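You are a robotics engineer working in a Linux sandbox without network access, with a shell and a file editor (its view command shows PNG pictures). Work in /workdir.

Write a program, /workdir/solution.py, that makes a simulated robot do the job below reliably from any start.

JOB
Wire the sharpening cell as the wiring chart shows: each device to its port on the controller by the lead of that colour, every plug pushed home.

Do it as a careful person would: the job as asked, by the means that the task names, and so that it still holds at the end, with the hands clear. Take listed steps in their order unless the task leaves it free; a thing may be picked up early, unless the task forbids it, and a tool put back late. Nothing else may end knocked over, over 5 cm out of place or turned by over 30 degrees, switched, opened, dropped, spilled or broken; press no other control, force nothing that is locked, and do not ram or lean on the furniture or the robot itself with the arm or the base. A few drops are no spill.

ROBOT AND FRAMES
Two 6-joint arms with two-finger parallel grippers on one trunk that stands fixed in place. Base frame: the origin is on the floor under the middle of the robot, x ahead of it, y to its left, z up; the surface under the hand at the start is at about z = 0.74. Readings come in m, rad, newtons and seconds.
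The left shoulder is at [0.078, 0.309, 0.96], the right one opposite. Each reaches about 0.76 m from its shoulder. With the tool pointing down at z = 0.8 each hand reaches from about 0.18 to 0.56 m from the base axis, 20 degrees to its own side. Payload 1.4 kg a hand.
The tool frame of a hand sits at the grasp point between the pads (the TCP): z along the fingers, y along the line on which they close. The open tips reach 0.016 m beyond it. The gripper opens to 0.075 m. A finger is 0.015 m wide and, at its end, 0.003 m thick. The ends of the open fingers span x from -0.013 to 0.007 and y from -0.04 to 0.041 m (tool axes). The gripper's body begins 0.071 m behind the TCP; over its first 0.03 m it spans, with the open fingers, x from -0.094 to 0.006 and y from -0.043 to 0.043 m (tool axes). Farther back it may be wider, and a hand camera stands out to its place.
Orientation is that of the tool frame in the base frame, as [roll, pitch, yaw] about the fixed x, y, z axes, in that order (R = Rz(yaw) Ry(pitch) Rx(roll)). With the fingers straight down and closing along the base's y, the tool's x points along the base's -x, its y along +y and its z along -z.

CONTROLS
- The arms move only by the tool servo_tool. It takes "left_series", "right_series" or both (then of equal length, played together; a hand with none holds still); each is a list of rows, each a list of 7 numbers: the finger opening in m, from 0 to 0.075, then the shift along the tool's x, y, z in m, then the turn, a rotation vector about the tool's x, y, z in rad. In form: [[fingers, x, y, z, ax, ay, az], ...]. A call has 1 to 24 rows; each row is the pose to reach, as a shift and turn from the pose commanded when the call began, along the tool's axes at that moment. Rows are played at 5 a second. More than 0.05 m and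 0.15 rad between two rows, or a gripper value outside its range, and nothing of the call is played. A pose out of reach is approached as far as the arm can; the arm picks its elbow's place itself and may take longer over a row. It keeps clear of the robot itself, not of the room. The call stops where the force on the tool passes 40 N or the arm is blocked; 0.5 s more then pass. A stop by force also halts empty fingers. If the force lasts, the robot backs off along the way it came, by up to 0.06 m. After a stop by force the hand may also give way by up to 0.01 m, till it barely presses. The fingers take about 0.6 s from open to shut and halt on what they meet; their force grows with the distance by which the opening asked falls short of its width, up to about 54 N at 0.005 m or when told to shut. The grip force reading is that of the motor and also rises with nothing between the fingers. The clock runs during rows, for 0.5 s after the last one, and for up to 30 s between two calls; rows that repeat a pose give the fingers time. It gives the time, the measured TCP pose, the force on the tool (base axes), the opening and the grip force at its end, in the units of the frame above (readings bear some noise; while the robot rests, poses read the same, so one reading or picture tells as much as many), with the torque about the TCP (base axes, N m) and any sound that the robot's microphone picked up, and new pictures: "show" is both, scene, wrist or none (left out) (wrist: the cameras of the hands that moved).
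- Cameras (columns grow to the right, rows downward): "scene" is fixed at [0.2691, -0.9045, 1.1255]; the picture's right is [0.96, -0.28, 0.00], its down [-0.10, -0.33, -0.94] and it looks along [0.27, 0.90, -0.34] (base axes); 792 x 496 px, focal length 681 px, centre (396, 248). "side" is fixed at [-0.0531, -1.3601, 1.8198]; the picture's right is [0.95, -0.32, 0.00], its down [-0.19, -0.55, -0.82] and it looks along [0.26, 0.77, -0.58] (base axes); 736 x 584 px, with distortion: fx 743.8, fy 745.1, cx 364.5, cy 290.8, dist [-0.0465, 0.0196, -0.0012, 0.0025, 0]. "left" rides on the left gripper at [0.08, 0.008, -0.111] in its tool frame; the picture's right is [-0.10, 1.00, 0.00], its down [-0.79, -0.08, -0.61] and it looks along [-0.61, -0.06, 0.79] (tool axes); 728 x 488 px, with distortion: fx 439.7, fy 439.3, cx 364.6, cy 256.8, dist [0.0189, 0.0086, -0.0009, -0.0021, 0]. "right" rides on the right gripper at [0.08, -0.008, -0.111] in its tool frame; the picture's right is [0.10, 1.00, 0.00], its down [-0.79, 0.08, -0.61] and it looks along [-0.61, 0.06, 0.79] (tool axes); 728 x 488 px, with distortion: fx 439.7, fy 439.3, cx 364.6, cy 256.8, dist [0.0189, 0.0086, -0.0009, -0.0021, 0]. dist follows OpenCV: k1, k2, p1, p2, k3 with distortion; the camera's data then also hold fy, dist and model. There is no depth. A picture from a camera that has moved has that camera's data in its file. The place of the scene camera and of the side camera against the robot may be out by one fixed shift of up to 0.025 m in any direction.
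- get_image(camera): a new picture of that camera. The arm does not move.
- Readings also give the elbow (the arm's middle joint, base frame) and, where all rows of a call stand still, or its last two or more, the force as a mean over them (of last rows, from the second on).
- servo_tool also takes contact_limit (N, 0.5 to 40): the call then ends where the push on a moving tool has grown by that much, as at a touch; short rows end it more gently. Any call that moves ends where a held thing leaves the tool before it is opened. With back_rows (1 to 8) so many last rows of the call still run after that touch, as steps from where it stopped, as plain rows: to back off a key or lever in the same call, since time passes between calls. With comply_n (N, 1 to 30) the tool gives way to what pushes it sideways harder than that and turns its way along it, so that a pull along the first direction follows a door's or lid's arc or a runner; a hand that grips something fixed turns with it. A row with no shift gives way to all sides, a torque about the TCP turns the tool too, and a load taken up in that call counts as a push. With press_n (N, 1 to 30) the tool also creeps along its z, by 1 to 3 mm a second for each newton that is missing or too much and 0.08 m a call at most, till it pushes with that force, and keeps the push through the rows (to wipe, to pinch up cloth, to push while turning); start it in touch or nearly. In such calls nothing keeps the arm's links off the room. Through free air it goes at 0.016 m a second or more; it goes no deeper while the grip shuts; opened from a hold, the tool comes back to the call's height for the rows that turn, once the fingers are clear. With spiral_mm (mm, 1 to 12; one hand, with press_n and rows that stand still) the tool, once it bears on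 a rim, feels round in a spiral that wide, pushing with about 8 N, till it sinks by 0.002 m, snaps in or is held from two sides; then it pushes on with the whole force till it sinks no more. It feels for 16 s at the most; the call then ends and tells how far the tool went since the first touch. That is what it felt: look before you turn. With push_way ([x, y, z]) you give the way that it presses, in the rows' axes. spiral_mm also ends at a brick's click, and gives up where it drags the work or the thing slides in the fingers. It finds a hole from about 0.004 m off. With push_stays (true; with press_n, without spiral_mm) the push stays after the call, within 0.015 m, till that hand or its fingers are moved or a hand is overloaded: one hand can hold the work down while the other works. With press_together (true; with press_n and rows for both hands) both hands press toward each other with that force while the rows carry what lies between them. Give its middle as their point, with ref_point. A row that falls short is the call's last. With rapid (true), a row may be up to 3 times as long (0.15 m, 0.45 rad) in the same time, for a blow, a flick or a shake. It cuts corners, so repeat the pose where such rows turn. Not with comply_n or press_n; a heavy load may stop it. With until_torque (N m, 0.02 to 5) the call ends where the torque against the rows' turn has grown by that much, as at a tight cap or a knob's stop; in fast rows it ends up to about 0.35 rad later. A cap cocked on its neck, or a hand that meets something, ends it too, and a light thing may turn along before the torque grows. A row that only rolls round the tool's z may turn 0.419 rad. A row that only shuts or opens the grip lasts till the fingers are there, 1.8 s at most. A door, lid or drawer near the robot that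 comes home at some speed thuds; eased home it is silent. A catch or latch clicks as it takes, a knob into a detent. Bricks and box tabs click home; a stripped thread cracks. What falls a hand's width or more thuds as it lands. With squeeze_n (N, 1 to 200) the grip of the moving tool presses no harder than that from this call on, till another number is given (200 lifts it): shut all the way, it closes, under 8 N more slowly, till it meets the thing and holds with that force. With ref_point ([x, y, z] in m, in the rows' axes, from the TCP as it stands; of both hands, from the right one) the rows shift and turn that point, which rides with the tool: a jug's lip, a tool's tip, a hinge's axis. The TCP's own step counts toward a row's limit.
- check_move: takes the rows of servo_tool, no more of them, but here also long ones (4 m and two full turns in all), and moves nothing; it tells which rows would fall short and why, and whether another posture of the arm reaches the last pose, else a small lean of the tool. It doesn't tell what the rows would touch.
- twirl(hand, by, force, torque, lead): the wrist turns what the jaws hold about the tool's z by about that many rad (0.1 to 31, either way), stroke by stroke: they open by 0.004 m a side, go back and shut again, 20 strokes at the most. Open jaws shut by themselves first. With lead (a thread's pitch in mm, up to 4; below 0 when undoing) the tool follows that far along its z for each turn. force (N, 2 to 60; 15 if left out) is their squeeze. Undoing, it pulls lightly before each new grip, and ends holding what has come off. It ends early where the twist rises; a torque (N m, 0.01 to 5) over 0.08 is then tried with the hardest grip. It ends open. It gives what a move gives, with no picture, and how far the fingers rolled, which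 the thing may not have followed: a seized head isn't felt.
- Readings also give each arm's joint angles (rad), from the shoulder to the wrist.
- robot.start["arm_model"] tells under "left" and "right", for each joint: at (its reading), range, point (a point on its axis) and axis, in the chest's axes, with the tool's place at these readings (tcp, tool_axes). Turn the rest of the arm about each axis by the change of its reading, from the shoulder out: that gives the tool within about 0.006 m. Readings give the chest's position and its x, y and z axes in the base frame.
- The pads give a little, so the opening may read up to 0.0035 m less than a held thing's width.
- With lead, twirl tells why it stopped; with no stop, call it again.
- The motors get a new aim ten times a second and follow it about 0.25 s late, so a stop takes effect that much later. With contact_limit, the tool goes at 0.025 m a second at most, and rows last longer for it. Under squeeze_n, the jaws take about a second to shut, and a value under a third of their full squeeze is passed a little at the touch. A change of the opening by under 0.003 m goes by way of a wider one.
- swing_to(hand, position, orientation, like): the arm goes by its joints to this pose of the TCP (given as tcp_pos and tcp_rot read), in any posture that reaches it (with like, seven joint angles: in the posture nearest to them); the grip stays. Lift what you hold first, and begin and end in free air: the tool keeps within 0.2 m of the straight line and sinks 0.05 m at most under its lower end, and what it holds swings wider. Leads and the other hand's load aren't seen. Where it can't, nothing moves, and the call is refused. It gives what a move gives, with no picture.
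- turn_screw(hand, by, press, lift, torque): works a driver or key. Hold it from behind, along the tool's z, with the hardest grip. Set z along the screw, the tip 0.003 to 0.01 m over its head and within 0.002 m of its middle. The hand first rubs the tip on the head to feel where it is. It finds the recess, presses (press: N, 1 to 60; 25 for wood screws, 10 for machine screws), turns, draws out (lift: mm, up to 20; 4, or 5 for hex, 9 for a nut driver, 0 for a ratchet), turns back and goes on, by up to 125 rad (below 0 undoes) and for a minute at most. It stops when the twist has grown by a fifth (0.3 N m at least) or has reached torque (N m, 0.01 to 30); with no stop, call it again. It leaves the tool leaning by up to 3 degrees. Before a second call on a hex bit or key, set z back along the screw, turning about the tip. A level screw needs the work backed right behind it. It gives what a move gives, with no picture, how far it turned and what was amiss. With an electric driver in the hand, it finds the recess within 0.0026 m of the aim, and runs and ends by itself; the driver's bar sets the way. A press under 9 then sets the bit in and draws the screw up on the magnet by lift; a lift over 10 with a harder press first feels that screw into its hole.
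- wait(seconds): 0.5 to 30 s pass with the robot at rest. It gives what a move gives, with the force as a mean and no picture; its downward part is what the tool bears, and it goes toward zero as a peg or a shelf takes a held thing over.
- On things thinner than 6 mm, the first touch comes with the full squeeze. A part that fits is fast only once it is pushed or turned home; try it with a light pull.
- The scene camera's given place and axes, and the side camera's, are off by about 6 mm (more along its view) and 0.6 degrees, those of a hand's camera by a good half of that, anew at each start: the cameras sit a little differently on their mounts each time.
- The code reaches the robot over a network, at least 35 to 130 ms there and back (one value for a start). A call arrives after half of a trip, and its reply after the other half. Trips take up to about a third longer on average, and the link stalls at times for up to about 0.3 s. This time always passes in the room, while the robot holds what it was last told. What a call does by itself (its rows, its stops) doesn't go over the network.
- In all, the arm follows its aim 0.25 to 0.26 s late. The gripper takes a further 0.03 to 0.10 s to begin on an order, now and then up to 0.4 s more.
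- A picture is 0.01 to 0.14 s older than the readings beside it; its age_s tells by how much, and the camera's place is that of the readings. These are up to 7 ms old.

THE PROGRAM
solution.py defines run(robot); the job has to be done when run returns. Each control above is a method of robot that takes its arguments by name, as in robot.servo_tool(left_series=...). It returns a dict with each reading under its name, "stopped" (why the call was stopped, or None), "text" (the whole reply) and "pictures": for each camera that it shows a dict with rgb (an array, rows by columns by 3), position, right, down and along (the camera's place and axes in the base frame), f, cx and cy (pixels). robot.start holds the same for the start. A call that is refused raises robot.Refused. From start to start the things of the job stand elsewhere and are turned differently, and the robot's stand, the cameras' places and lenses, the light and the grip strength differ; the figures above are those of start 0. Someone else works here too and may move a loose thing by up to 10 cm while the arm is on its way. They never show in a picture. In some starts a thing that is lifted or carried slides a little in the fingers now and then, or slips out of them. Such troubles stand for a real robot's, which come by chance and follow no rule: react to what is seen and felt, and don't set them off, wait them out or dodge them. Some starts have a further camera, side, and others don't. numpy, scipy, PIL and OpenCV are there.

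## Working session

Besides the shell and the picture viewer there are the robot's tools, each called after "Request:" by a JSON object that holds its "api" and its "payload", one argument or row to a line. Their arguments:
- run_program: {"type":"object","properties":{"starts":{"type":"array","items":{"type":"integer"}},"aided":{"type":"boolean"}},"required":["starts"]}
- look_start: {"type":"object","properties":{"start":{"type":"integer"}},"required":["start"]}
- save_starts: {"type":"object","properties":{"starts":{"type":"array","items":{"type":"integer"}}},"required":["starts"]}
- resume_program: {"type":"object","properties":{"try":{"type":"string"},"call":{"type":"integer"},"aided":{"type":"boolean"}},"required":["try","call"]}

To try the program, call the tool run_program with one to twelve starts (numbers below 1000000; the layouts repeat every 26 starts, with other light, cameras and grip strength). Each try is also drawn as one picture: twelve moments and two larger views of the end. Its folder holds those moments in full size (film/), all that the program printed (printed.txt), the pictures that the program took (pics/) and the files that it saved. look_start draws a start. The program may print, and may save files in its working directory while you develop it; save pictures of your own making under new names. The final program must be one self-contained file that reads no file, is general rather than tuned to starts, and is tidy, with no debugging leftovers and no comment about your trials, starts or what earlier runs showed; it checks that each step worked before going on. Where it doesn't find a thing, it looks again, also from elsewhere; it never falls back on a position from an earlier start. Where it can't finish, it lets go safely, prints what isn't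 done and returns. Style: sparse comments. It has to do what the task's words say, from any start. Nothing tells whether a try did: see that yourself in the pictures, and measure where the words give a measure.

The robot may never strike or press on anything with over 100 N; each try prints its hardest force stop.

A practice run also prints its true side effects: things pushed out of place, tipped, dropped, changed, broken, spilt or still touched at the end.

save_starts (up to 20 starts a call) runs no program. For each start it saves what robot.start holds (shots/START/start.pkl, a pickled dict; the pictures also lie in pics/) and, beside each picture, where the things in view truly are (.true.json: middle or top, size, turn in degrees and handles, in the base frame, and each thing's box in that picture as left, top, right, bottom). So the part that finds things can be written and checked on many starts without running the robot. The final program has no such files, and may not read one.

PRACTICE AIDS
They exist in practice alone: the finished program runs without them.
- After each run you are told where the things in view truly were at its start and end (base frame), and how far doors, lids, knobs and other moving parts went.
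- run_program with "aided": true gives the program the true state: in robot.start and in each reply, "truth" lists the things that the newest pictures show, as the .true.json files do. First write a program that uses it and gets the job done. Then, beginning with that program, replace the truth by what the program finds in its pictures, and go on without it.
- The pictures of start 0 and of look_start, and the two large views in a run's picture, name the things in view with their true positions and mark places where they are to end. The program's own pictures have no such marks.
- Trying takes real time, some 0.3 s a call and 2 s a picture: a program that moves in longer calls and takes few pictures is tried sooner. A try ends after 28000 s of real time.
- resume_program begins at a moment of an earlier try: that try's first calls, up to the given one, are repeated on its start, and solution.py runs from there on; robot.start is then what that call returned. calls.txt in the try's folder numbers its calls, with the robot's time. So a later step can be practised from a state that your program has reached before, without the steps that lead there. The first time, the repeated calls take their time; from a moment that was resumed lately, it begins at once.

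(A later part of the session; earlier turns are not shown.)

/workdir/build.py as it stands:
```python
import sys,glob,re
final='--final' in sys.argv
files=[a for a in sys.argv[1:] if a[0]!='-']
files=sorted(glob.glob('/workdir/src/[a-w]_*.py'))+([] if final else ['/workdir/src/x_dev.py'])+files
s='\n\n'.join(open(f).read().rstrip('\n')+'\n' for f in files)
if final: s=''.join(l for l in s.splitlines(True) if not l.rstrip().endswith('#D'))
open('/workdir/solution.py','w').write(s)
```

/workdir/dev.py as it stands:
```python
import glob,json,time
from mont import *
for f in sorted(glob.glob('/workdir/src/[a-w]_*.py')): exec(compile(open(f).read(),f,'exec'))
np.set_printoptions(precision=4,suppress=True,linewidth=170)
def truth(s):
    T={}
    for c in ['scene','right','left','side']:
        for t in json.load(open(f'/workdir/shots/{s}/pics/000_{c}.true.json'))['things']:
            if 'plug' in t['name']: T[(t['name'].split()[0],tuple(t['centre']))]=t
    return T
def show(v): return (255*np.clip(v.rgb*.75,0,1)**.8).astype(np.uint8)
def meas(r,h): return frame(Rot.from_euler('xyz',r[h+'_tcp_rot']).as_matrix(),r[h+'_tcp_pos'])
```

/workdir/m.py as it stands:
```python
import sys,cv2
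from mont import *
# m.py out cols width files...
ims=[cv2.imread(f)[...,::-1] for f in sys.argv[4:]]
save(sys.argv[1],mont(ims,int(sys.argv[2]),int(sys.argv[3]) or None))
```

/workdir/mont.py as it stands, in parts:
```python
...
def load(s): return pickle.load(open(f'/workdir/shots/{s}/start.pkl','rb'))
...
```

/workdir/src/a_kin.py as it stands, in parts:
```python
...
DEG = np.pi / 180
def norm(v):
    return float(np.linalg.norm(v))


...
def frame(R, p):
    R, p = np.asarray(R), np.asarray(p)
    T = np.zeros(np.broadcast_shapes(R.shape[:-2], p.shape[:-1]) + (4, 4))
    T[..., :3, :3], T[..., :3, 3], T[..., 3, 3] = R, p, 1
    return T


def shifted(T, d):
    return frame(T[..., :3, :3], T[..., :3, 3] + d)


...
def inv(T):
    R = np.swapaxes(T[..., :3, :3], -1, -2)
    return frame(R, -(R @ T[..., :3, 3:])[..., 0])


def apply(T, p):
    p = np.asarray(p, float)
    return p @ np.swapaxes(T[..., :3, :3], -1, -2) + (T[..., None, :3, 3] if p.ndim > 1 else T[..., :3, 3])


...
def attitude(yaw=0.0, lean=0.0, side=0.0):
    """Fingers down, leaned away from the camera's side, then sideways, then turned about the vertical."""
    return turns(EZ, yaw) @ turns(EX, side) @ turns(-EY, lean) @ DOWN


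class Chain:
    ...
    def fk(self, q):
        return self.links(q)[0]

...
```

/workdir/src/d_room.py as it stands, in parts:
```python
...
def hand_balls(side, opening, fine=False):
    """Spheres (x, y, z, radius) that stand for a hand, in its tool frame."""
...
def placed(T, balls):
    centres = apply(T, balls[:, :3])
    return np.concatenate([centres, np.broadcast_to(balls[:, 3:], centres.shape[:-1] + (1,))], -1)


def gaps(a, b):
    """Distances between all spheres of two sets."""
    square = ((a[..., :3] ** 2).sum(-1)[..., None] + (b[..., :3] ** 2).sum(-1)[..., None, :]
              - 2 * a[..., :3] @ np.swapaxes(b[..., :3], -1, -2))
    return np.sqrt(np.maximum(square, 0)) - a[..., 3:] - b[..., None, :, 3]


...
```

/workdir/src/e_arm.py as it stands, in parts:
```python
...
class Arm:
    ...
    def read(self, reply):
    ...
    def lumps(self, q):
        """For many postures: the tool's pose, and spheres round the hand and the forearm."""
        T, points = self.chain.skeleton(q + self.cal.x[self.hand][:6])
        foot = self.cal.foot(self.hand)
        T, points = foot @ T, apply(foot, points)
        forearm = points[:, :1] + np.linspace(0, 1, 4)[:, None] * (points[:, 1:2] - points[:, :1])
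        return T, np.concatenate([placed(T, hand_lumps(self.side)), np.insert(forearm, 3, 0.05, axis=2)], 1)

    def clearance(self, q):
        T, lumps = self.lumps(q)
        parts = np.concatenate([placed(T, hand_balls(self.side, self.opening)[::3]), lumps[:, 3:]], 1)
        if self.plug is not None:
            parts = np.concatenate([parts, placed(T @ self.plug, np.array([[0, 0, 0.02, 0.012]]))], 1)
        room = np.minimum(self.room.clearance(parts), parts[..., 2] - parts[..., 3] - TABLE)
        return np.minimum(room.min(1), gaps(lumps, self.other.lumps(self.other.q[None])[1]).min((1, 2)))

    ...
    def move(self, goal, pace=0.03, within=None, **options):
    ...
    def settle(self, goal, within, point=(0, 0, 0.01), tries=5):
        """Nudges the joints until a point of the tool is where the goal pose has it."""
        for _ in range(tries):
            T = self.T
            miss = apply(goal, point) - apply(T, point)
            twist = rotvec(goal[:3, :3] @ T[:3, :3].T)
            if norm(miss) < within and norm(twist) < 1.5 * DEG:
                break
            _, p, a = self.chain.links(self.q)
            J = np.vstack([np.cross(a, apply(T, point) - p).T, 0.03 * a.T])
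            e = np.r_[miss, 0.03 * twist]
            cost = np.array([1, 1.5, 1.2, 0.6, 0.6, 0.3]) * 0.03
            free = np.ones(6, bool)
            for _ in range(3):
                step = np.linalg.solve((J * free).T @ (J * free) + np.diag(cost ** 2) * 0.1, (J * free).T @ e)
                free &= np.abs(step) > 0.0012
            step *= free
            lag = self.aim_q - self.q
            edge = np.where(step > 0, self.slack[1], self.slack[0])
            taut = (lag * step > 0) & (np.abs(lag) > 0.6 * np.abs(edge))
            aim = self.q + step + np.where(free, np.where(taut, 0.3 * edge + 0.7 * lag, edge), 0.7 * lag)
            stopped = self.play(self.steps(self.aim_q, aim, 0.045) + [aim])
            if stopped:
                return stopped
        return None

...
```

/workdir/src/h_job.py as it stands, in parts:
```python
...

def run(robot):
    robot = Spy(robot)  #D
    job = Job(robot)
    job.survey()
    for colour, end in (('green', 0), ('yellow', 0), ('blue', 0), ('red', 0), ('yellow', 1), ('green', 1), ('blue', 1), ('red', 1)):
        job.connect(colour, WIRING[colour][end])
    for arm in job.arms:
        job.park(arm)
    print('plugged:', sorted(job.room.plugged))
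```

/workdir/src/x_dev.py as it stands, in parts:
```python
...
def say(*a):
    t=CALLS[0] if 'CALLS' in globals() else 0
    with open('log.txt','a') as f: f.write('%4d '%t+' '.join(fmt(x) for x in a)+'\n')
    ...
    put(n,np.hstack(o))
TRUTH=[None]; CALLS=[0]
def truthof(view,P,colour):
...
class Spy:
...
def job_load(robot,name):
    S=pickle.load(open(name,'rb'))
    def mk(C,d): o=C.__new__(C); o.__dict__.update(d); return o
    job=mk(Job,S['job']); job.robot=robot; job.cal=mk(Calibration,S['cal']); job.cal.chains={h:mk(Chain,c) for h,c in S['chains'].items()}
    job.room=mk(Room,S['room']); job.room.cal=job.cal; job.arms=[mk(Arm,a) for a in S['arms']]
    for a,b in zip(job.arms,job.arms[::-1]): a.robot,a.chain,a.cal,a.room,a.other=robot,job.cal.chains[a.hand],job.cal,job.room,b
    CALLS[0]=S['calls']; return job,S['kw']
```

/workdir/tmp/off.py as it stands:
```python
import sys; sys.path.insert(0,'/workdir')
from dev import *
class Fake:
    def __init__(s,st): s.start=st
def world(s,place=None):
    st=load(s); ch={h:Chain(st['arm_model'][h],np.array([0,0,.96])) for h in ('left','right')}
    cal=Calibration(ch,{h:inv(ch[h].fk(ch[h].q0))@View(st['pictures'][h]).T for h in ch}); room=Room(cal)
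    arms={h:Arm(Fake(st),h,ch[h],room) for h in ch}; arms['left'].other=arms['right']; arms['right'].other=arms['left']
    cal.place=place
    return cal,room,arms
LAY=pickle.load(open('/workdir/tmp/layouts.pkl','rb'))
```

Request:
{"api": "run_program", "payload": {
  "starts": [0,1,2],
  "aided": true
}}

```text
start 0: the program crashed; ended at 1172 s after 767 calls; force stops 0; side effects: none; picture: runs/018_start0/film.png
truly, at the start (base frame, m): blue lead middle [0.611, 0.245, 0.742]; blue plug middle [0.493, 0.282, 0.745], turned -73.0 degrees; blue plug middle [0.534, 0.148, 0.745], turned -73.0 degrees; yellow lead middle [0.556, 0.051, 0.743]; yellow plug middle [0.448, 0.116, 0.746], turned -87.0 degrees; yellow plug middle [0.455, -0.023, 0.746], turned -87.0 degrees; green lead middle [0.557, -0.129, 0.743]; green plug middle [0.448, -0.066, 0.746], turned -86.0 degrees; green plug middle [0.457, -0.206, 0.746], turned -86.0 degrees; red lead middle [0.613, -0.397, 0.743]; red plug middle [0.544, -0.294, 0.746], turned -112.0 degrees; red plug middle [0.492, -0.424, 0.746], turned -112.0 degrees; door lever middle [0.039, 0.572, 1.021], turned to -0.0 degrees (shut 0.0, open 40.0)
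truly, at the end (base frame, m): blue lead middle [0.456, -0.055, 0.753]; blue plug middle [0.424, 0.048, 0.745], turned -140.0 degrees; blue plug middle [0.4, 0.02, 0.747], turned -179.0 degrees; yellow lead middle [0.539, -0.082, 0.747]; yellow plug middle [0.472, 0.046, 0.747], turned -128.0 degrees; yellow plug middle [0.429, -0.106, 0.748], turned -127.0 degrees; green lead middle [0.501, -0.051, 0.746]; green plug middle [0.41, -0.076, 0.749], turned -121.0 degrees; green plug middle [0.465, -0.141, 0.746], turned -54.0 degrees; red lead middle [0.613, -0.398, 0.743]; red plug middle [0.544, -0.294, 0.746], turned -112.0 degrees; red plug middle [0.488, -0.432, 0.746], turned -106.0 degrees; wiring chart middle [0.741, -0.093, 0.888], turned -90.0 degrees
truly, parts that move: door lever turns from 0 (shut) to 40 (open) degrees: -0 at the start, -0 to -0 on the way, -0 at the end; door turns from 0 (shut) to 100 (open) degrees: 0 at the start, 0 to 0 on the way, 0 at the end; socket switch turns from -7 (shut) to 7 (open) degrees: -7 at the start, -7 to -7 on the way, -7 at the end; second socket switch turns from -7 (shut) to 7 (open) degrees: 7 at the start, 7 to 7 on the way, 7 at the end
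the green plug was not gripped
the green plug did not go into 2
the green plug was not gripped
the yellow plug was not gripped
the yellow plug was not gripped
the yellow plug was not gripped
the blue plug was not gripped
the blue plug was not gripped
the blue plug was not gripped
the red plug is no longer where it was
the red plug is out of reach
the red plug was not gripped
the yellow plug was not gripped
Traceback (most recent call last):
  File "solution.py", line 1394, in connect
    arm = self.bring(colour, socket)
  File "solution.py", line 1279, in bring
    self.pick(arm, colour, P, front)
    ~~~~~~~~~^^^^^^^^^^^^^^^^^^^^^^^
  File "solution.py", line 1232, in pick
    self.shut(arm, colour, inv(arm.T) @ P)
    ~~~~~~~~~^^^^^^^^^^^^^^^^^^^^^^^^^^^^^
  File "solution.py", line 1203, in shut
    raise Setback('the %s plug was not gripped' % colour)
<run_path>.Setback: the yellow plug was not gripped

During handling of the above exception, another exception occurred:

Traceback (most recent call last):
  File "solution.py", line 1412, in run
    job.connect(colour, WIRING[colour][end])
    ~~~~~~~~~~~^^^^^^^^^^^^^^^^^^^^^^^^^^^^^
  File "solution.py", line 1403, in connect
    self.recover(colour)
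    ~~~~~~~~~~~~^^^^^^^^
  File "solution.py", line 1377, in recover
    arm.move(backed(arm.T, 0.03), 0.015)
    ~~~~~~~~^^^^^^^^^^^^^^^^^^^^^^^^^^^^
  File "solution.py", line 829, in move
    raise Setback('the %s arm cannot reach a pose' % self.hand)
<run_path>.Setback: the left arm cannot reach a pose

start 1: the program crashed; ended at 722 s after 526 calls; force stops 0; side effects: wc yellow lead b is still touched; picture: runs/018_start1/film.png
truly, at the start (base frame, m): blue lead middle [0.682, 0.117, 0.743]; blue plug middle [0.593, 0.228, 0.745], turned -115.0 degrees; blue plug middle [0.588, 0.09, 0.746], turned -126.0 degrees; yellow lead middle [0.647, -0.003, 0.744]; yellow plug middle [0.525, 0.009, 0.746], turned -66.0 degrees; yellow plug middle [0.58, -0.111, 0.746], turned -60.0 degrees; green lead middle [0.71, -0.16, 0.744]; green plug middle [0.66, -0.027, 0.746], turned -124.0 degrees; green plug middle [0.599, -0.166, 0.746], turned -117.0 degrees; red lead middle [0.664, -0.338, 0.743]; red plug middle [0.557, -0.276, 0.746], turned -86.0 degrees; red plug middle [0.567, -0.416, 0.746], turned -86.0 degrees
truly, at the end (base frame, m): blue lead middle [0.49, 0.043, 0.791]; blue plug middle [0.405, 0.075, 0.784], turned -180.0 degrees; blue plug middle [0.467, 0.102, 0.751], turned -167.0 degrees; yellow lead middle [0.501, -0.033, 0.765]; yellow plug middle [0.405, -0.051, 0.782], turned 9.0 degrees; yellow plug middle [0.579, -0.168, 0.748], turned 8.0 degrees; green lead middle [0.446, 0.065, 0.792]; green plug middle [0.47, 0.001, 0.747], turned 179.0 degrees; green plug middle [0.405, -0.009, 0.782], turned -30.0 degrees; red lead middle [0.509, -0.14, 0.793]; red plug middle [0.404, -0.135, 0.784], turned -40.0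 degrees; red plug middle [0.565, -0.268, 0.748], turned 10.0 degrees; door lever middle [0.139, 0.622, 1.021], turned to -0.0 degrees (shut 0.0, open 40.0); wiring chart middle [0.837, -0.009, 0.888], turned -88.0 degrees
truly, parts that move: door lever turns from 0 (shut) to 40 (open) degrees: -0 at the start, -0 to -0 on the way, -0 at the end
the red plug did not go into MOTOR
the right arm cannot reach a pose
Traceback (most recent call last):
  File "solution.py", line 1394, in connect
    arm = self.bring(colour, socket)
  File "solution.py", line 1279, in bring
    self.pick(arm, colour, P, front)
    ~~~~~~~~~^^^^^^^^^^^^^^^^^^^^^^^
  File "solution.py", line 1229, in pick
    arm.move(shifted(T, 0.002 * EZ), 0.006, 0.001)
    ~~~~~~~~^^^^^^^^^^^^^^^^^^^^^^^^^^^^^^^^^^^^^^
  File "solution.py", line 829, in move
    raise Setback('the %s arm cannot reach a pose' % self.hand)
<run_path>.Setback: the right arm cannot reach a pose

During handling of the above exception, another exception occurred:

Traceback (most recent call last):
  File "solution.py", line 1412, in run
    job.connect(colour, WIRING[colour][end])
    ~~~~~~~~~~~^^^^^^^^^^^^^^^^^^^^^^^^^^^^^
  File "solution.py", line 1403, in connect
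    self.recover(colour)
    ~~~~~~~~~~~~^^^^^^^^
  File "solution.py", line 1377, in recover
    arm.move(backed(arm.T, 0.03), 0.015)
    ~~~~~~~~^^^^^^^^^^^^^^^^^^^^^^^^^^^^
  File "solution.py", line 829, in move
    raise Setback('the %s arm cannot reach a pose' % self.hand)
<run_path>.Setback: the right arm cannot reach a pose

start 2: the program crashed; ended at 1411 s after 984 calls; force stops 0; side effects: wc yellow lead a on the floor; wc yellow lead b on the floor; picture: runs/018_start2/film.png
truly, at the start (base frame, m): blue lead middle [0.663, 0.201, 0.742]; blue plug middle [0.601, 0.308, 0.745], turned -116.0 degrees; blue plug middle [0.541, 0.182, 0.745], turned -116.0 degrees; yellow lead middle [0.703, 0.089, 0.745]; yellow plug middle [0.606, 0.106, 0.746], turned -78.0 degrees; yellow plug middle [0.634, -0.031, 0.746], turned -78.0 degrees; green lead middle [0.706, -0.071, 0.743]; green plug middle [0.604, 0.018, 0.746], turned -80.0 degrees; green plug middle [0.629, -0.12, 0.746], turned -80.0 degrees; red lead middle [0.711, -0.227, 0.743]; red plug middle [0.581, -0.181, 0.746], turned -60.0 degrees; red plug middle [0.651, -0.302, 0.746], turned -60.0 degrees
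truly, at the end (base frame, m): blue lead middle [0.509, 0.148, 0.801]; blue plug middle [0.556, 0.29, 0.745], turned 178.0 degrees; blue plug middle [0.405, 0.123, 0.785], turned -180.0 degrees; yellow lead middle [0.27, 0.219, 0.009]; yellow plug middle [0.314, 0.33, 0.009], turned 110.0 degrees; yellow plug middle [0.153, 0.226, 0.006], turned -160.0 degrees; green lead middle [0.498, 0.051, 0.797]; green plug middle [0.405, 0.041, 0.782], turned -138.0 degrees; green plug middle [0.58, -0.048, 0.753], turned 155.0 degrees; red lead middle [0.42, -0.08, 0.817]; red plug middle [0.521, -0.005, 0.749], turned 155.0 degrees; red plug middle [0.405, -0.085, 0.784], turned 149.0 degrees; wiring chart middle [0.836, 0.001, 0.888], turned -90.0 degrees; door lever middle [0.139, 0.672, 1.021], turned to -0.0 degrees (shut 0.0, open 40.0)
truly, parts that move: door lever turns from 0 (shut) to 40 (open) degrees: -0 at the start, -0 to -0 on the way, -0 at the end
the yellow plug did not go into 3
no loose yellow plug is in sight
no loose yellow plug is in sight
the red plug did not go into MOTOR
no loose yellow plug is in sight
no loose yellow plug is in sight
no loose yellow plug is in sight
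the green plug is no longer where it was
Traceback (most recent call last):
  File "solution.py", line 1394, in connect
    arm = self.bring(colour, socket)
  File "solution.py", line 1279, in bring
    self.pick(arm, colour, P, front)
    ~~~~~~~~~^^^^^^^^^^^^^^^^^^^^^^^
  File "solution.py", line 1214, in pick
    raise Setback('the %s plug is no longer where it was' % colour)
<run_path>.Setback: the green plug is no longer where it was

During handling of the above exception, another exception occurred:

Traceback (most recent call last):
  File "solution.py", line 1412, in run
    job.connect(colour, WIRING[colour][end])
    ~~~~~~~~~~~^^^^^^^^^^^^^^^^^^^^^^^^^^^^^
  File "solution.py", line 1403, in connect
    self.recover(colour)
    ~~~~~~~~~~~~^^^^^^^^
  File "solution.py", line 1377, in recover
    arm.move(backed(arm.T, 0.03), 0.015)
    ~~~~~~~~^^^^^^^^^^^^^^^^^^^^^^^^^^^^
  File "solution.py", line 829, in move
    raise Setback('the %s arm cannot reach a pose' % self.hand)
<run_path>.Setback: the right arm cannot reach a pose
```

```bash
cd /workdir && cut -c1-170 runs/018_start0/log.txt | grep -v "press\|in hand" | head -90
```

```text
  32 survey (0.297 -0.081) [5, 4] 12
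  37 plan green 2 0.14 (0.439 -0.068 0.746) (-0.998 -0.064 0.002) left True
  41 hover (0.7 2.0 0.0)
  46 low (2.3 -0.7 -0.5) 0.93 TRUE (-9.4 -1.1 -0.3) tilt 90 yaw -86.0
  52 touch (-1.1 0.8 -2.0)
  53 shut left [phi 114.7 psi 0 s 13.0 off -0.2 y -0.0] 0.0122 None
  55 meet left 0.71 (0.389 -0.077 0.909) (-0.335 0.916 -0.222) [phi 25.0 psi 0 s -5.5 off 0.0 y 0.0]
  64 take (0.9 -1.2 2.4) 2.48 0.58 0.07143
  68 take (-0.0 -0.8 1.8) 2.64 0.59 0.08163
  71 shut right [phi 25.0 psi 0 s -6.0 off -0.2 y -0.0] 0.0167 None
  71 SETBACK the green plug was not gripped
  88 plan green 2 0.14 (0.418 -0.061 0.746) (-0.998 0.067 -0.003) left True
  92 hover (2.4 -1.2 0.6)
  95 low (0.526 -0.229 0.569) 1.00 TRUE (-8.1 -1.1 -2.9) tilt 73 yaw -108.0
 102 touch (-1.7 1.0 -2.4)
 103 shut left [phi 114.7 psi 0 s 14.1 off -0.3 y -0.0] 0.0122 None
 105 meet left 0.83 (0.376 -0.063 0.895) (-0.563 0.747 -0.355) [phi 25.0 psi 90 s -5.5 off 0.0 y 0.0]
 113 take (1.1 -1.7 4.4) 9.08 0.59 0.14
 117 take (-6.0 -0.7 -2.9) 2.06 0.57 0.19
 124 shut right [phi 25.2 psi 90 s -6.7 off -0.1 y 0.0] 0.0121 None
 130 insert green 2 right 0.11
 135 sight (-1.4 -3.6 5.4) sunk -2.39 1.59 True TRUE (-6.4 3.3 -2.2) tilt 1 yaw -139.0
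 138 over (-0.3 -0.0 2.3)
 139 down (-2.2 -2.4 -1.8)
 142 sight (-2.0 -1.3 -2.3) sunk 4.18 -0.47 False TRUE (-6.9 2.2 -1.8) tilt 1 yaw -140.0
 147    ! servo_tool None {'right hand out of reach, approached as far as the arm can': "row 1 (row 1: the arm would meet the robot's body; short by 0.006 m and 0.017 rad
 148    ! servo_tool None {'right hand out of reach, approached as far as the arm can': "row 1 (row 1: the arm would meet the robot's body; short by 0.006 m and 0.017 rad
 149    ! servo_tool None {'right hand out of reach, approached as far as the arm can': "row 1 (row 1: the arm would meet the robot's body; short by 0.006 m and 0.017 rad
 150 sight (-0.4 0.3 -4.0) sunk 3.97 -0.55 False TRUE (-7.4 1.8 -3.5) tilt 1 yaw -140.0
 152 sight (28.1 30.1 42.6) sunk -115.95 -3.24 False TRUE (-5.3 4.7 -1.3) tilt 11 yaw -140.0
 158 over (8.2 9.6 12.0)
 159 down (27.1 28.1 29.5)
 162 sight (52.1 54.0 50.2) sunk -284.35 -5.97 False TRUE (-5.5 5.2 -0.4) tilt 17 yaw -140.0
 165 sight (32.8 32.2 40.6) sunk -124.85 0.07801 False TRUE (-6.2 5.7 -1.3) tilt 11 yaw -140.0
 172 over (8.5 9.6 11.8)
 173 down (27.1 28.7 29.8)
 176 sight (46.9 49.8 53.4) sunk -256.24 -6.92 False TRUE (-4.8 4.8 -0.2) tilt 17 yaw -140.0
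 179 sight (27.1 28.0 45.8) sunk -119.52 -0.95 False TRUE (-5.3 3.8 -2.1) tilt 11 yaw -140.0
 186 over (7.0 7.0 9.1)
 187 down (26.3 24.8 24.8)
 190 sight (46.6 45.3 49.5) sunk -223.99 -0.18 False TRUE (-3.8 4.7 -1.0) tilt 16 yaw -140.0
 193 sight (27.8 27.7 44.8) sunk -119.05 -0.53 False TRUE (-4.7 2.8 -2.1) tilt 10 yaw -140.0
 199 over (9.7 9.7 12.4)
 200 down (28.0 28.6 29.8)
 203 sight (48.3 48.6 53.0) sunk -263.91 -2.66 False TRUE (-5.3 4.7 -0.6) tilt 17 yaw -140.0
 206 sight (28.5 25.9 46.1) sunk -119.97 2.74 False TRUE (-5.9 4.5 -1.8) tilt 10 yaw -140.0
 213 over (8.6 8.0 10.5)
 214 down (27.5 26.7 27.3)
 217 sight (48.7 49.0 50.7) sunk -258.15 -3.31 False TRUE (-4.9 6.2 -0.9) tilt 16 yaw -140.0
 220 sight (28.5 27.6 44.8) sunk -121.37 0.49 False TRUE (-5.2 4.6 -2.2) tilt 10 yaw -140.0
 227 over (8.8 8.3 11.0)
 228 down (27.4 26.5 27.2)
 231 sight (48.2 49.0 52.4) sunk -269.15 -3.64 False TRUE (-4.5 5.0 -1.2) tilt 16 yaw -140.0
 234 sight (29.8 29.1 45.9) sunk -132.27 0.54 False TRUE (-4.7 5.3 -2.1) tilt 9 yaw -140.0
 241 over (7.9 7.3 10.7)
 242 down (26.2 26.1 26.7)
 245 sight (50.6 51.2 51.1) sunk -307.89 -3.28 False TRUE (-3.4 5.9 -1.7) tilt 15 yaw -140.0
 248 sight (29.1 27.6 44.6) sunk -129.93 1.75 False TRUE (-4.3 5.7 -3.4) tilt 7 yaw -140.0
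 248 SETBACK the green plug did not go into 2
 256    ! servo_tool None {'heard': 'thud'}
 264 plan green 2 0.14 (0.460 0.005 0.746) (-0.979 0.205 0.000) left True
 268 hover (0.6 -6.7 0.4)
 272 low (-0.397 -0.636 0.483) 1.00 TRUE (-6.9 -2.2 -4.9) tilt 66 yaw -128.0
 276 touch (0.2 -1.0 -1.4)
 277 shut left [phi 105.2 psi 0 s 11.1 off 2.3 y 0.0] 0.012 None
 279 meet left 2.32 (0.387 -0.018 0.917) (-0.333 0.906 -0.261) [phi 15.0 psi 0 s -7.5 off 0.0 y 0.0]
 292 take (5.6 -2.5 3.7) 3.95 0.37 0.11
 300 take (-4.3 0.1 -3.3) 5.07 0.26 0.06
 307 shut right [phi 12.3 psi 0 s -8.6 off 19.2 y -0.0] 0.0056 None
 307 SETBACK the green plug was not gripped
 322 plan yellow 3 0.14 (0.451 -0.026 0.747) (-0.999 -0.044 0.002) left True
 324 hover (-2.9 1.1 -0.2)
 327 low (-0.1 -1.0 -0.4) 0.96 TRUE (-10.0 -1.8 -0.1) tilt 90 yaw -88.0
 330 touch (0.351 -0.433 -0.545)
 331 shut left [phi 115.2 psi 0 s 11.6 off 1.1 y 0.0] 0.0118 None
 333 meet left 2.38 (0.380 0.054 0.904) (-0.680 0.670 -0.299) [phi 35.0 psi 90 s -5.5 off 0.0 y 0.0]
 345 take (-3.3 -1.3 -1.4) 3.00 0.70 0.19
 353 take (1.4 -0.2 0.4) 0.99 0.73 0.19
 360 shut right [phi 35.6 psi 90 s -9.4 off 4.6 y -0.0] 0 None
 360 SETBACK the yellow plug was not gripped
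 378 plan yellow 3 0.14 (0.418 -0.135 0.746) (-0.956 0.293 0.016) left True
 381 hover (-1.0 6.0 0.3)
 386 low (1.3 -0.6 0.7) 1.00 TRUE (-6.2 -1.9 -1.8) tilt 79 yaw -93.0
 393 touch (0.1 2.2 -1.6)
 394 shut left [phi 114.9 psi 0 s 12.0 off 0.1 y -0.0] 0.0124 None
 396 meet left 4.35 (0.410 -0.065 0.891) (-0.614 0.693 -0.377) [phi 35.0 psi 90 s -7.5 off 0.0 y 0.0]
 408 take (2.7 -3.1 0.3) 8.62 0.67 0.02913
 416 take (0.753 -0.136 0.971) 0.78 0.68 0.03922
 423 shut right [phi 36.4 psi 90 s -12.4 off -4.7 y -0.0] 0.0002 None
 423 SETBACK the yellow plug was not gripped
```

```bash
cd /workdir && R=runs/018_start0; python3 m.py tmp/b.png 3 1800 $R/d0064_take.jpg $R/d0068_take.jpg $R/d0117_take.jpg $R/d0300_take.jpg $R/d0345_take.jpg $R/d0353_take.jpg $R/d0408_take.jpg $R/d0416_take.jpg $R/d0142_socket.jpg; awk '$1>=330 && $1<=360' $R/log.txt | cut -c1-200
```

```text
 330 touch (0.351 -0.433 -0.545)
 331 shut left [phi 115.2 psi 0 s 11.6 off 1.1 y 0.0] 0.0118 None
 333 in hand left [phi 115.2 psi 0 s 11.6 off 1.1 y 0.0] -> [phi 116.7 psi -0 s 11.0 off 0.6 y -0.7] 0.76 0.12 0.0118
 333 meet left 2.38 (0.380 0.054 0.904) (-0.680 0.670 -0.299) [phi 35.0 psi 90 s -5.5 off 0.0 y 0.0]
 336 in hand left [phi 116.7 psi -0 s 11.0 off 0.6 y -0.7] -> [phi 117.7 psi 0 s 12.2 off 1.5 y -0.2] 0.81 0 0.0118
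 345 take (-3.3 -1.3 -1.4) 3.00 0.70 0.19
 353 take (1.4 -0.2 0.4) 0.99 0.73 0.19
 360 shut right [phi 35.6 psi 90 s -9.4 off 4.6 y -0.0] 0 None
 360 SETBACK the yellow plug was not gripped
```

View /workdir/tmp/b.png

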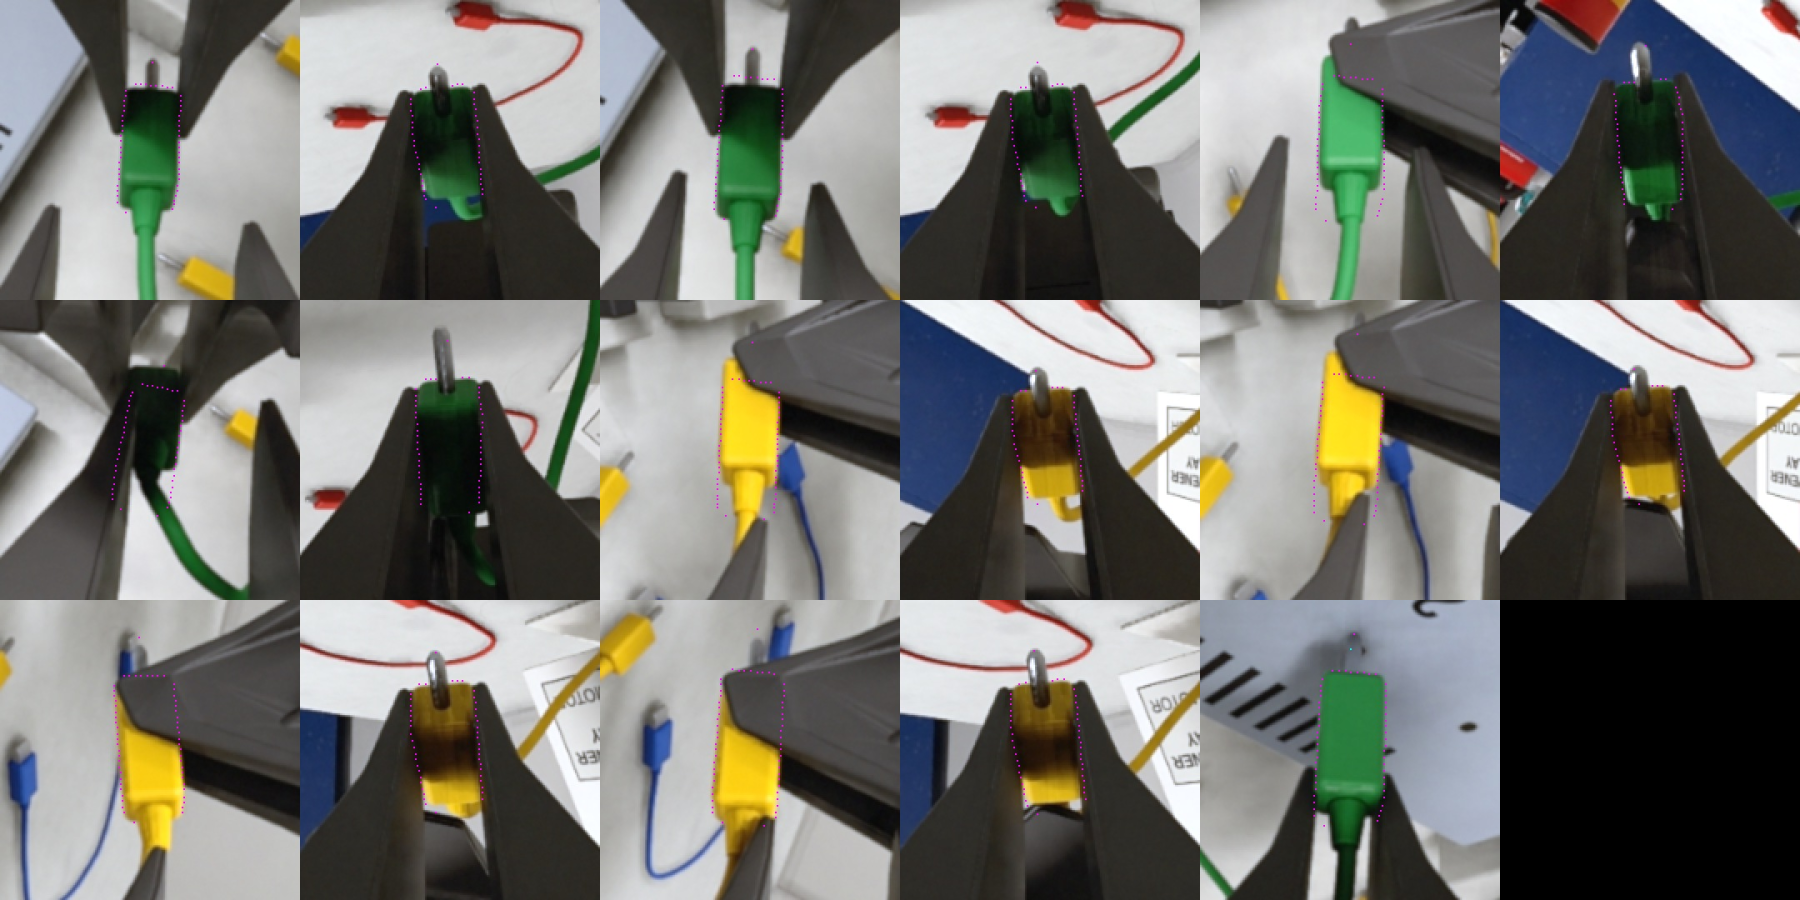

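```bash
cd /workdir && cat > tmp/a.py <<'E'
from off import *
exec(open('/workdir/src/x_dev.py').read())
def dumps(run):
    o=[]
    with open(f'/workdir/runs/{run}/views.pkl','rb') as f:
        while True:
            try: o.append(pickle.load(f))
            except EOFError: return o
job,_=job_load(None,sorted(glob.glob('/workdir/runs/018_start0/s0*.pkl'))[3])
for tag,c,Cs,V in dumps('018_start0'):
    if tag=='take' and 280<V[0]['call']<420:
        A={a.hand:a for a in job.arms}
        a,b=[A[v['hand']].lumps(v['q'][None])[1][0] for v in V]
        d=gaps(a,b); i=np.unravel_index(d.argmin(),d.shape)
        D=inv(V[0]['tool'])@V[1]['tool']
        fa=hand_balls(A[V[0]['hand']].side,.025,True); fb=placed(D,hand_balls(A[V[1]['hand']].side,.013,True)); e=gaps(fa,fb)
        print(V[0]['call'],V[0]['q'],V[1]['q'],'plug in taker',apply(V[0]['mount'],V[0]['fitted'][:3,3])*1e3,'cam',V[0]['T'][:3,3],'fine',e.min(),'room',job.room.clearance(a).min())
print(job.arms[1].chain.lo,job.arms[1].chain.hi); print(job.cal.x['right'][:6],job.cal.x['left'][:6])
E
cd tmp; python3 a.py; ls /workdir/runs/018_start0/pics | sed -n 150,170p | tr '\n' ' '; sed -n 340,360p /workdir/runs/018_start0/calls.txt | tr '\n' ';'
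```

```text
291 [0.217 0.697 1.515 0.997 0.476 1.127] [ 0.841  0.261  1.814  0.417  1.649 -0.356] plug in taker [ -2.986 -11.935  53.332] cam [ 0.381 -0.123  1.066] fine 0.024399821018721256 room 0.09812796633945764
299 [0.28  0.639 1.578 0.894 0.522 1.255] [ 0.841  0.261  1.814  0.417  1.649 -0.356] plug in taker [-19.454  -9.097  30.018] cam [ 0.37  -0.095  1.07 ] fine 0.00042818253107676073 room 0.11327312305358969
344 [0.409 0.652 1.512 0.534 0.557 0.745] [ 0.342  0.183  2.135  0.169  0.787 -0.103] plug in taker [  4.549 -25.727  47.641] cam [ 0.33  -0.08   1.006] fine 0.028346028851046152 room 0.1382037581773846
352 [0.446 0.699 1.451 0.593 0.604 0.728] [ 0.342  0.183  2.135  0.169  0.787 -0.103] plug in taker [  6.109 -17.799  32.239] cam [ 0.33  -0.066  0.999] fine 0.015054476494379231 room 0.12013935132747652
407 [ 0.121  0.711  1.579  0.712  0.286 -0.01 ] [ 0.752  0.384  1.91  -0.002  1.405  0.023] plug in taker [ 13.878 -24.946  43.181] cam [ 0.347 -0.213  0.926] fine 0.01978916137786972 room 0.05699132876010984
415 [0.18  0.627 1.66  0.571 0.436 0.08 ] [ 0.752  0.384  1.91  -0.002  1.405  0.023] plug in taker [ 12.72  -19.002  30.442] cam [ 0.341 -0.195  0.928] fine 0.005233358727011793 room 0.07135354837177316
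[-2.583 -1.536  0.44  -1.536  0.035 -2.059] [3.019 2.059 3.054 1.536 3.107 2.059]
[-0.003  0.007 -0.018 -0.003 -0.001  0.007] [ 0.011  0.014  0.     0.046  0.009 -0.023]
388_right.png 389_left.json 389_left.png 396_right.json 396_right.png 397_left.json 397_left.png 420_left.json 420_left.png 424_left.json 424_left.png 427_left.json 427_left.png 432_left.json 432_left.png 442_left.json 442_left.png 445_left.json 445_left.png 454_right.json 454_right.png 340 520.5 s servo_tool;341 521.5 s servo_tool;342 522.6 s servo_tool;343 523.6 s servo_tool;344 523.7 s get_image;345 523.9 s get_image;346 525.9 s servo_tool;347 527.1 s servo_tool;348 528.1 s servo_tool;349 529.2 s servo_tool;350 530.2 s servo_tool;351 531.2 s servo_tool;352 531.3 s get_image;353 531.5 s get_image;354 533.9 s servo_tool;355 535.2 s servo_tool;356 536.2 s servo_tool;357 537.3 s servo_tool;358 538.4 s servo_tool;359 539.4 s servo_tool;360 541.0 s servo_tool;
```

```bash
cd /workdir && cat > r.py <<'E'
import sys,glob,os
# r.py RUN CALL [python statements]  : build a solution that resumes from the saved state
run,call=sys.argv[1],int(sys.argv[2])
body=sys.argv[3] if len(sys.argv)>3 else "job.wire()"
f='/workdir/runs/%s/s%04d.pkl'%(run,call)
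assert os.path.exists(f),sorted(os.path.basename(x) for x in glob.glob('/workdir/runs/%s/s0*.pkl'%run))
open('/workdir/tmp/y_r.py','w').write('''def run(robot):
    robot=Spy(robot); job,kw=job_load(robot,%r); colour,socket=kw.get('colour'),kw.get('socket'); A={a.hand:a for a in job.arms}; arm=A.get(kw.get('hand'))
    %s
'''%(f,body.replace('\\n','\n    ')))
os.system('cd /workdir; python3 build.py tmp/y_r.py')
E
python3 - <<'E'
s=open('/workdir/src/e_arm.py').read()
s=s.replace("""            if norm(miss) < within and""","""            if VERBOSE[0]: say('  settle', miss * 1e3, 'lag', self.aim_q - self.q, 'q', self.q, self.force)  #D
            if norm(miss) < within and""")
open('/workdir/src/e_arm.py','w').write(s)
E
sed -i 's/^TRUTH=\[None\]/VERBOSE=[0]; TRUTH=[None]/' src/x_dev.py; ls runs/018_start0/s0*; python3 r.py 018_start0 314 "VERBOSE[0]=1\ntry: job.bring(colour,socket)\nexcept Setback: robot.get_image(camera='scene')"
```

```text
runs/018_start0/s0032.pkl
runs/018_start0/s0083.pkl
runs/018_start0/s0130.pkl
runs/018_start0/s0259.pkl
runs/018_start0/s0320.pkl
runs/018_start0/s0373.pkl
runs/018_start0/s0435.pkl
runs/018_start0/s0495.pkl
runs/018_start0/s0552.pkl
runs/018_start0/s0612.pkl
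runs/018_start0/s0669.pkl
runs/018_start0/s0686.pkl
runs/018_start0/s0695.pkl
runs/018_start0/s0734.pklTraceback (most recent call last):
  File "/workdir/r.py", line 6, in <module>
    assert os.path.exists(f),sorted(os.path.basename(x) for x in glob.glob('/workdir/runs/%s/s0*.pkl'%run))
           ~~~~~~~~~~~~~~^^^
AssertionError: ['s0032.pkl', 's0083.pkl', 's0130.pkl', 's0259.pkl', 's0320.pkl', 's0373.pkl', 's0435.pkl', 's0495.pkl', 's0552.pkl', 's0612.pkl', 's0669.pkl', 's0686.pkl', 's0695.pkl', 's0734.pkl']
```

```bash
cd /workdir && python3 r.py 018_start0 320 "VERBOSE[0]=1\ntry: job.bring(colour,socket)\nexcept Setback: robot.get_image(camera='scene')"
```

```text
(no output)
```

Request:
{"api": "resume_program", "payload": {
  "try": "018_start0",
  "call": 320
}}

```text
start 0: the program ran to its end; ended at 538 s after 41 calls; force stops 0; side effects: wc yellow lead b is still touched; picture: runs/019_start0/film.png
truly, at the start (base frame, m): blue lead middle [0.611, 0.245, 0.742]; blue plug middle [0.493, 0.282, 0.745], turned -73.0 degrees; blue plug middle [0.534, 0.148, 0.745], turned -73.0 degrees; yellow lead middle [0.556, 0.051, 0.743]; yellow plug middle [0.448, 0.116, 0.746], turned -87.0 degrees; yellow plug middle [0.455, -0.023, 0.746], turned -87.0 degrees; green lead middle [0.557, -0.129, 0.743]; green plug middle [0.448, -0.066, 0.746], turned -86.0 degrees; green plug middle [0.457, -0.206, 0.746], turned -86.0 degrees; red lead middle [0.613, -0.397, 0.743]; red plug middle [0.544, -0.294, 0.746], turned -112.0 degrees; red plug middle [0.492, -0.424, 0.746], turned -112.0 degrees; door lever middle [0.039, 0.572, 1.021], turned to -0.0 degrees (shut 0.0, open 40.0)
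truly, at the end (base frame, m): blue lead middle [0.611, 0.245, 0.742]; blue plug middle [0.493, 0.282, 0.745], turned -73.0 degrees; blue plug middle [0.534, 0.148, 0.745], turned -73.0 degrees; yellow lead middle [0.459, 0.001, 0.813]; yellow plug middle [0.457, 0.134, 0.746], turned -154.0 degrees; yellow plug middle [0.348, 0.018, 0.893], turned -126.0 degrees; green lead middle [0.525, -0.056, 0.754]; green plug middle [0.437, 0.012, 0.748], turned -168.0 degrees; green plug middle [0.446, -0.139, 0.746], turned -74.0 degrees; red lead middle [0.613, -0.397, 0.743]; red plug middle [0.544, -0.294, 0.746], turned -112.0 degrees; red plug middle [0.492, -0.424, 0.746], turned -112.0 degrees; wiring chart middle [0.741, -0.093, 0.888], turned -90.0 degrees
truly, parts that move: door lever turns from 0 (shut) to 40 (open) degrees: -0 at the start, -0 to -0 on the way, -0 at the end
```

```bash
cd /workdir && tail -24 runs/019_start0/log.txt | cut -c1-190; ls runs/019_start0/pics/*scene.png | tail -1
```

```text
 329   settle (-0.258 -0.339 -0.142) lag (-0.006 0.028 -0.027 -0.001 0.010 -0.005) q (0.8 0.9 1.4 0.5 1.9 0.8) (-3.7 2.3 0.2)
 330 touch (1.5 -2.5 -1.9)
 331 shut left [phi 115.4 psi 0 s 10.6 off 0.0 y 0.0] 0.012 None
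 333 in hand left [phi 115.4 psi 0 s 10.6 off 0.0 y 0.0] -> [phi 115.8 psi -0 s 8.6 off 1.5 y -0.7] 0.77 0.12 0.0119
 333 meet left 3.39 (0.349 0.014 0.896) (-0.851 0.469 -0.237) [phi 40.0 psi 90 s -7.5 off -0.0 y 0.0]
 336 in hand left [phi 115.8 psi -0 s 8.6 off 1.5 y -0.7] -> [phi 117.6 psi 0 s 9.7 off 2.4 y -0.3] 0.81 0 0.0119
 338   settle (-15.2 -12.7 -52.0) lag (-0.002 0.108 0.040 0.074 0.093 -0.027) q (0.4 0.7 1.4 0.9 0.4 0.3) (0.700 -0.500 0.200)
 339   settle (-2.5 -4.5 -18.0) lag (-0.008 0.097 0.061 0.066 0.099 -0.027) q (0.4 0.7 1.4 1.0 0.5 0.2) (0.200 -0.200 0.200)
 340   settle (-2.0 -4.2 -15.4) lag (-0.011 0.100 0.057 0.054 0.093 -0.012) q (0.4 0.7 1.4 1.0 0.5 0.3) (0.5 -0.4 1.7)
 341   settle (-1.6 -4.1 -12.3) lag (-0.013 0.093 0.055 0.044 0.089 -0.023) q (0.4 0.8 1.4 1.0 0.5 0.3) (-3.3 -1.1 -0.2)
 342   settle (-1.9 -4.1 -12.2) lag (-0.014 0.091 0.051 0.042 0.085 -0.029) q (0.4 0.8 1.4 1.0 0.5 0.3) (-3.2 0.1 0.6)
 345 take (-3.9 2.0 -2.6) 2.34 0.64 0.25
 346   settle (-18.2 -13.2 -38.5) lag (-0.002 0.072 0.032 0.064 0.062 -0.022) q (0.4 0.7 1.3 0.9 0.5 0.3) (-0.1 -0.9 -1.5)
 347   settle (-8.4 -8.0 -33.9) lag (-0.007 0.094 0.079 0.050 0.087 -0.028) q (0.4 0.7 1.3 0.9 0.5 0.3) (0.5 -0.2 1.4)
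 348   settle (-2.5 -4.2 -17.3) lag (-0.009 0.096 0.077 0.044 0.091 -0.027) q (0.4 0.8 1.4 0.9 0.5 0.3) (0.600 -0.400 0.500)
 349   settle (-5.1 -5.7 -15.2) lag (-0.011 0.097 0.071 0.017 0.092 -0.021) q (0.4 0.8 1.4 0.9 0.5 0.3) (-1.4 -0.8 2.1)
 350   settle (-5.2 -5.9 -15.6) lag (-0.012 0.096 0.070 0.035 0.093 -0.019) q (0.4 0.8 1.4 0.9 0.5 0.3) (-0.7 -1.2 1.7)
 353 take (-1.9 -0.3 -1.2) 1.81 0.64 0.25
 354   settle (-14.5 -13.3 -45.0) lag (-0.002 0.086 0.035 0.075 0.079 -0.024) q (0.4 0.7 1.3 0.9 0.5 0.3) (-2.2 -0.4 -0.5)
 355   settle (-7.0 -6.7 -26.3) lag (-0.008 0.090 0.080 0.053 0.086 -0.028) q (0.4 0.8 1.3 0.9 0.5 0.3) (-0.700 -0.100 0.500)
 356   settle (-4.4 -5.1 -19.4) lag (-0.009 0.096 0.084 0.044 0.087 -0.030) q (0.4 0.8 1.4 0.9 0.5 0.3) (0.5 -1.0 1.8)
 357   settle (-3.4 -5.8 -17.2) lag (-0.011 0.100 0.073 0.051 0.094 -0.035) q (0.4 0.8 1.4 0.9 0.5 0.3) (1.6 0.4 3.7)
 358   settle (-3.6 -5.8 -17.0) lag (-0.012 0.099 0.069 0.053 0.098 -0.036) q (0.4 0.8 1.4 0.9 0.5 0.3) (0.5 0.2 2.9)
 360 shut right [phi 40.9 psi 90 s -12.4 off 1.8 y -0.0] 0.0002 None
runs/019_start0/pics/406_scene.png
```

```bash
cd /workdir && grep "out of reach" runs/018_start0/log.txt | head -2 | cut -c1-500; grep -c "out of reach" runs/018_start[12]/log.txt; cat > tmp/body.txt <<'E'
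a=A['right']
def st(t): say(t,'lag',a.aim_q-a.q,'q',a.q)
T=a.chain.fk(a.q)
r=robot.swing_to(hand='right',position=T[:3,3].tolist(),orientation=Rot.from_matrix(T[:3,:3]).as_euler('xyz').tolist(),like=list(a.reply['right_joint angles']))
say(r['text']); q0=a.q.copy(); a.aim,a.aim_q=T,q0; a.read(r); st('after swing')
for d in ([0,0,-.03],[0,0,.03],[.03,0,0],[-.03,0,0]):
    a.move(shifted(a.T,d)); st('moved')
T=a.chain.fk(a.q)
r=robot.swing_to(hand='right',position=T[:3,3].tolist(),orientation=Rot.from_matrix(T[:3,:3]).as_euler('xyz').tolist(),like=list(a.reply['right_joint angles']))
q0=a.q.copy(); a.aim,a.aim_q=T,q0; a.read(r); st('after swing')
for d in ([0,0,-.03],[0,0,.03],[.03,0,0],[-.03,0,0]):
    a.move(shifted(a.T,d)); st('moved')
a.move(frame(attitude(0,30*DEG),[.29,-.2,.9])); a.move(frame(attitude(0,30*DEG),[.27,-.2,.82])); say(a.reply['text'][:900])
E
python3 r.py 018_start0 320 "$(sed ':a;N;$!ba;s/\n/\\n/g' tmp/body.txt)"
```

```text
 147    ! servo_tool None {'right hand out of reach, approached as far as the arm can': "row 1 (row 1: the arm would meet the robot's body; short by 0.006 m and 0.017 rad)"}
 148    ! servo_tool None {'right hand out of reach, approached as far as the arm can': "row 1 (row 1: the arm would meet the robot's body; short by 0.006 m and 0.017 rad)"}
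runs/018_start1/log.txt:0
runs/018_start2/log.txt:28
```

Request:
{"api": "resume_program", "payload": {
  "try": "018_start0",
  "call": 320
}}

```text
start 0: the program ran to its end; ended at 502 s after 12 calls; force stops 0; side effects: none; picture: runs/020_start0/film.png
truly, at the start (base frame, m): blue lead middle [0.611, 0.245, 0.742]; blue plug middle [0.493, 0.282, 0.745], turned -73.0 degrees; blue plug middle [0.534, 0.148, 0.745], turned -73.0 degrees; yellow lead middle [0.556, 0.051, 0.743]; yellow plug middle [0.448, 0.116, 0.746], turned -87.0 degrees; yellow plug middle [0.455, -0.023, 0.746], turned -87.0 degrees; green lead middle [0.557, -0.129, 0.743]; green plug middle [0.448, -0.066, 0.746], turned -86.0 degrees; green plug middle [0.457, -0.206, 0.746], turned -86.0 degrees; red lead middle [0.613, -0.397, 0.743]; red plug middle [0.544, -0.294, 0.746], turned -112.0 degrees; red plug middle [0.492, -0.424, 0.746], turned -112.0 degrees; door lever middle [0.039, 0.572, 1.021], turned to -0.0 degrees (shut 0.0, open 40.0)
truly, at the end (base frame, m): blue lead middle [0.611, 0.245, 0.742]; blue plug middle [0.493, 0.282, 0.745], turned -73.0 degrees; blue plug middle [0.534, 0.148, 0.745], turned -73.0 degrees; yellow lead middle [0.556, 0.05, 0.743]; yellow plug middle [0.448, 0.116, 0.746], turned -87.0 degrees; yellow plug middle [0.454, -0.026, 0.746], turned -87.0 degrees; green lead middle [0.544, -0.051, 0.749]; green plug middle [0.451, 0.021, 0.751], turned -130.0 degrees; green plug middle [0.446, -0.138, 0.746], turned -72.0 degrees; red lead middle [0.613, -0.397, 0.743]; red plug middle [0.544, -0.294, 0.746], turned -112.0 degrees; red plug middle [0.492, -0.424, 0.746], turned -112.0 degrees; door lever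 middle [0.039, 0.572, 1.021], turned to -0.0 degrees (shut 0.0, open 40.0)
truly, parts that move: door lever turns from 0 (shut) to 40 (open) degrees: -0 at the start, -0 to -0 on the way, -0 at the end
```

```bash
cd /workdir && grep -v "^left\|^chest" runs/020_start0/log.txt | cut -c1-420
```

```text
 321 time_s: 486.6
right_tcp_pos: [0.3079, -0.3559, 1.0323]
right_tcp_rot: [2.99, 0.564, 3.073]
right_wrist_force: [-0.5, 0.2, -0.7]
right_wrist_torque: [-0.01, -0.01, -0.03]
right_finger_gap: 0.0301
right_finger_force: 0.2
right_joint angles: [-0.377, -0.356, 0.0, 1.958, 1.038, 1.262, -0.274]
right_elbow: [-0.0085, -0.2734, 1.2068]
 321 after swing lag (0.001 -0.001 -0.004 -0.000 -0.001 -0.004) q (-0.4 -0.4 2.0 1.0 1.3 -0.3)
 322 moved lag (-0.003 -0.017 0.016 -0.018 -0.001 0.002) q (-0.4 -0.4 2.1 0.9 1.3 -0.3)
 323 moved lag (-0.005 0.010 -0.016 0.017 -0.001 0.003) q (-0.4 -0.3 2.0 1.0 1.3 -0.3)
 324 moved lag (0.007 0.005 -0.015 -0.014 0.012 0.014) q (-0.3 -0.2 1.9 1.0 1.3 -0.2)
 325 moved lag (-0.014 -0.006 0.017 0.012 -0.021 -0.015) q (-0.4 -0.4 2.0 1.0 1.3 -0.3)
 326 after swing lag (-0.000 -0.000 0.000 -0.001 0.000 0.002) q (-0.4 -0.4 2.0 1.0 1.3 -0.3)
 327 moved lag (0.001 -0.008 0.010 -0.016 -0.001 0.001) q (-0.4 -0.4 2.1 0.9 1.3 -0.3)
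 328 moved lag (0.000 0.009 -0.017 0.013 -0.002 0.001) q (-0.4 -0.4 2.0 1.0 1.3 -0.3)
 329 moved lag (0.005 0.006 -0.018 -0.010 0.009 0.006) q (-0.3 -0.2 1.9 1.0 1.3 -0.2)
 330 moved lag (-0.005 -0.004 0.011 0.012 -0.015 -0.006) q (-0.4 -0.4 2.0 1.0 1.3 -0.3)
 332 time_s: 501.6
right_tcp_pos: [0.2752, -0.2055, 0.8163]
right_tcp_rot: [-3.124, 0.502, -3.124]
right_wrist_force: [0.8, -0.8, 0.4]
right_wrist_torque: [0.0, 0.09, 0.04]
right_finger_gap: 0.0301
right_finger_force: 0.1
right_joint angles: [0.508, -0.145, 0.0, 2.702, 0.141, 1.815, 0.44]
right_elbow: [0.0435, -0.3052, 1.2196]
right joints allow a turn about the tool's z of: [1.571, -2.094]
```

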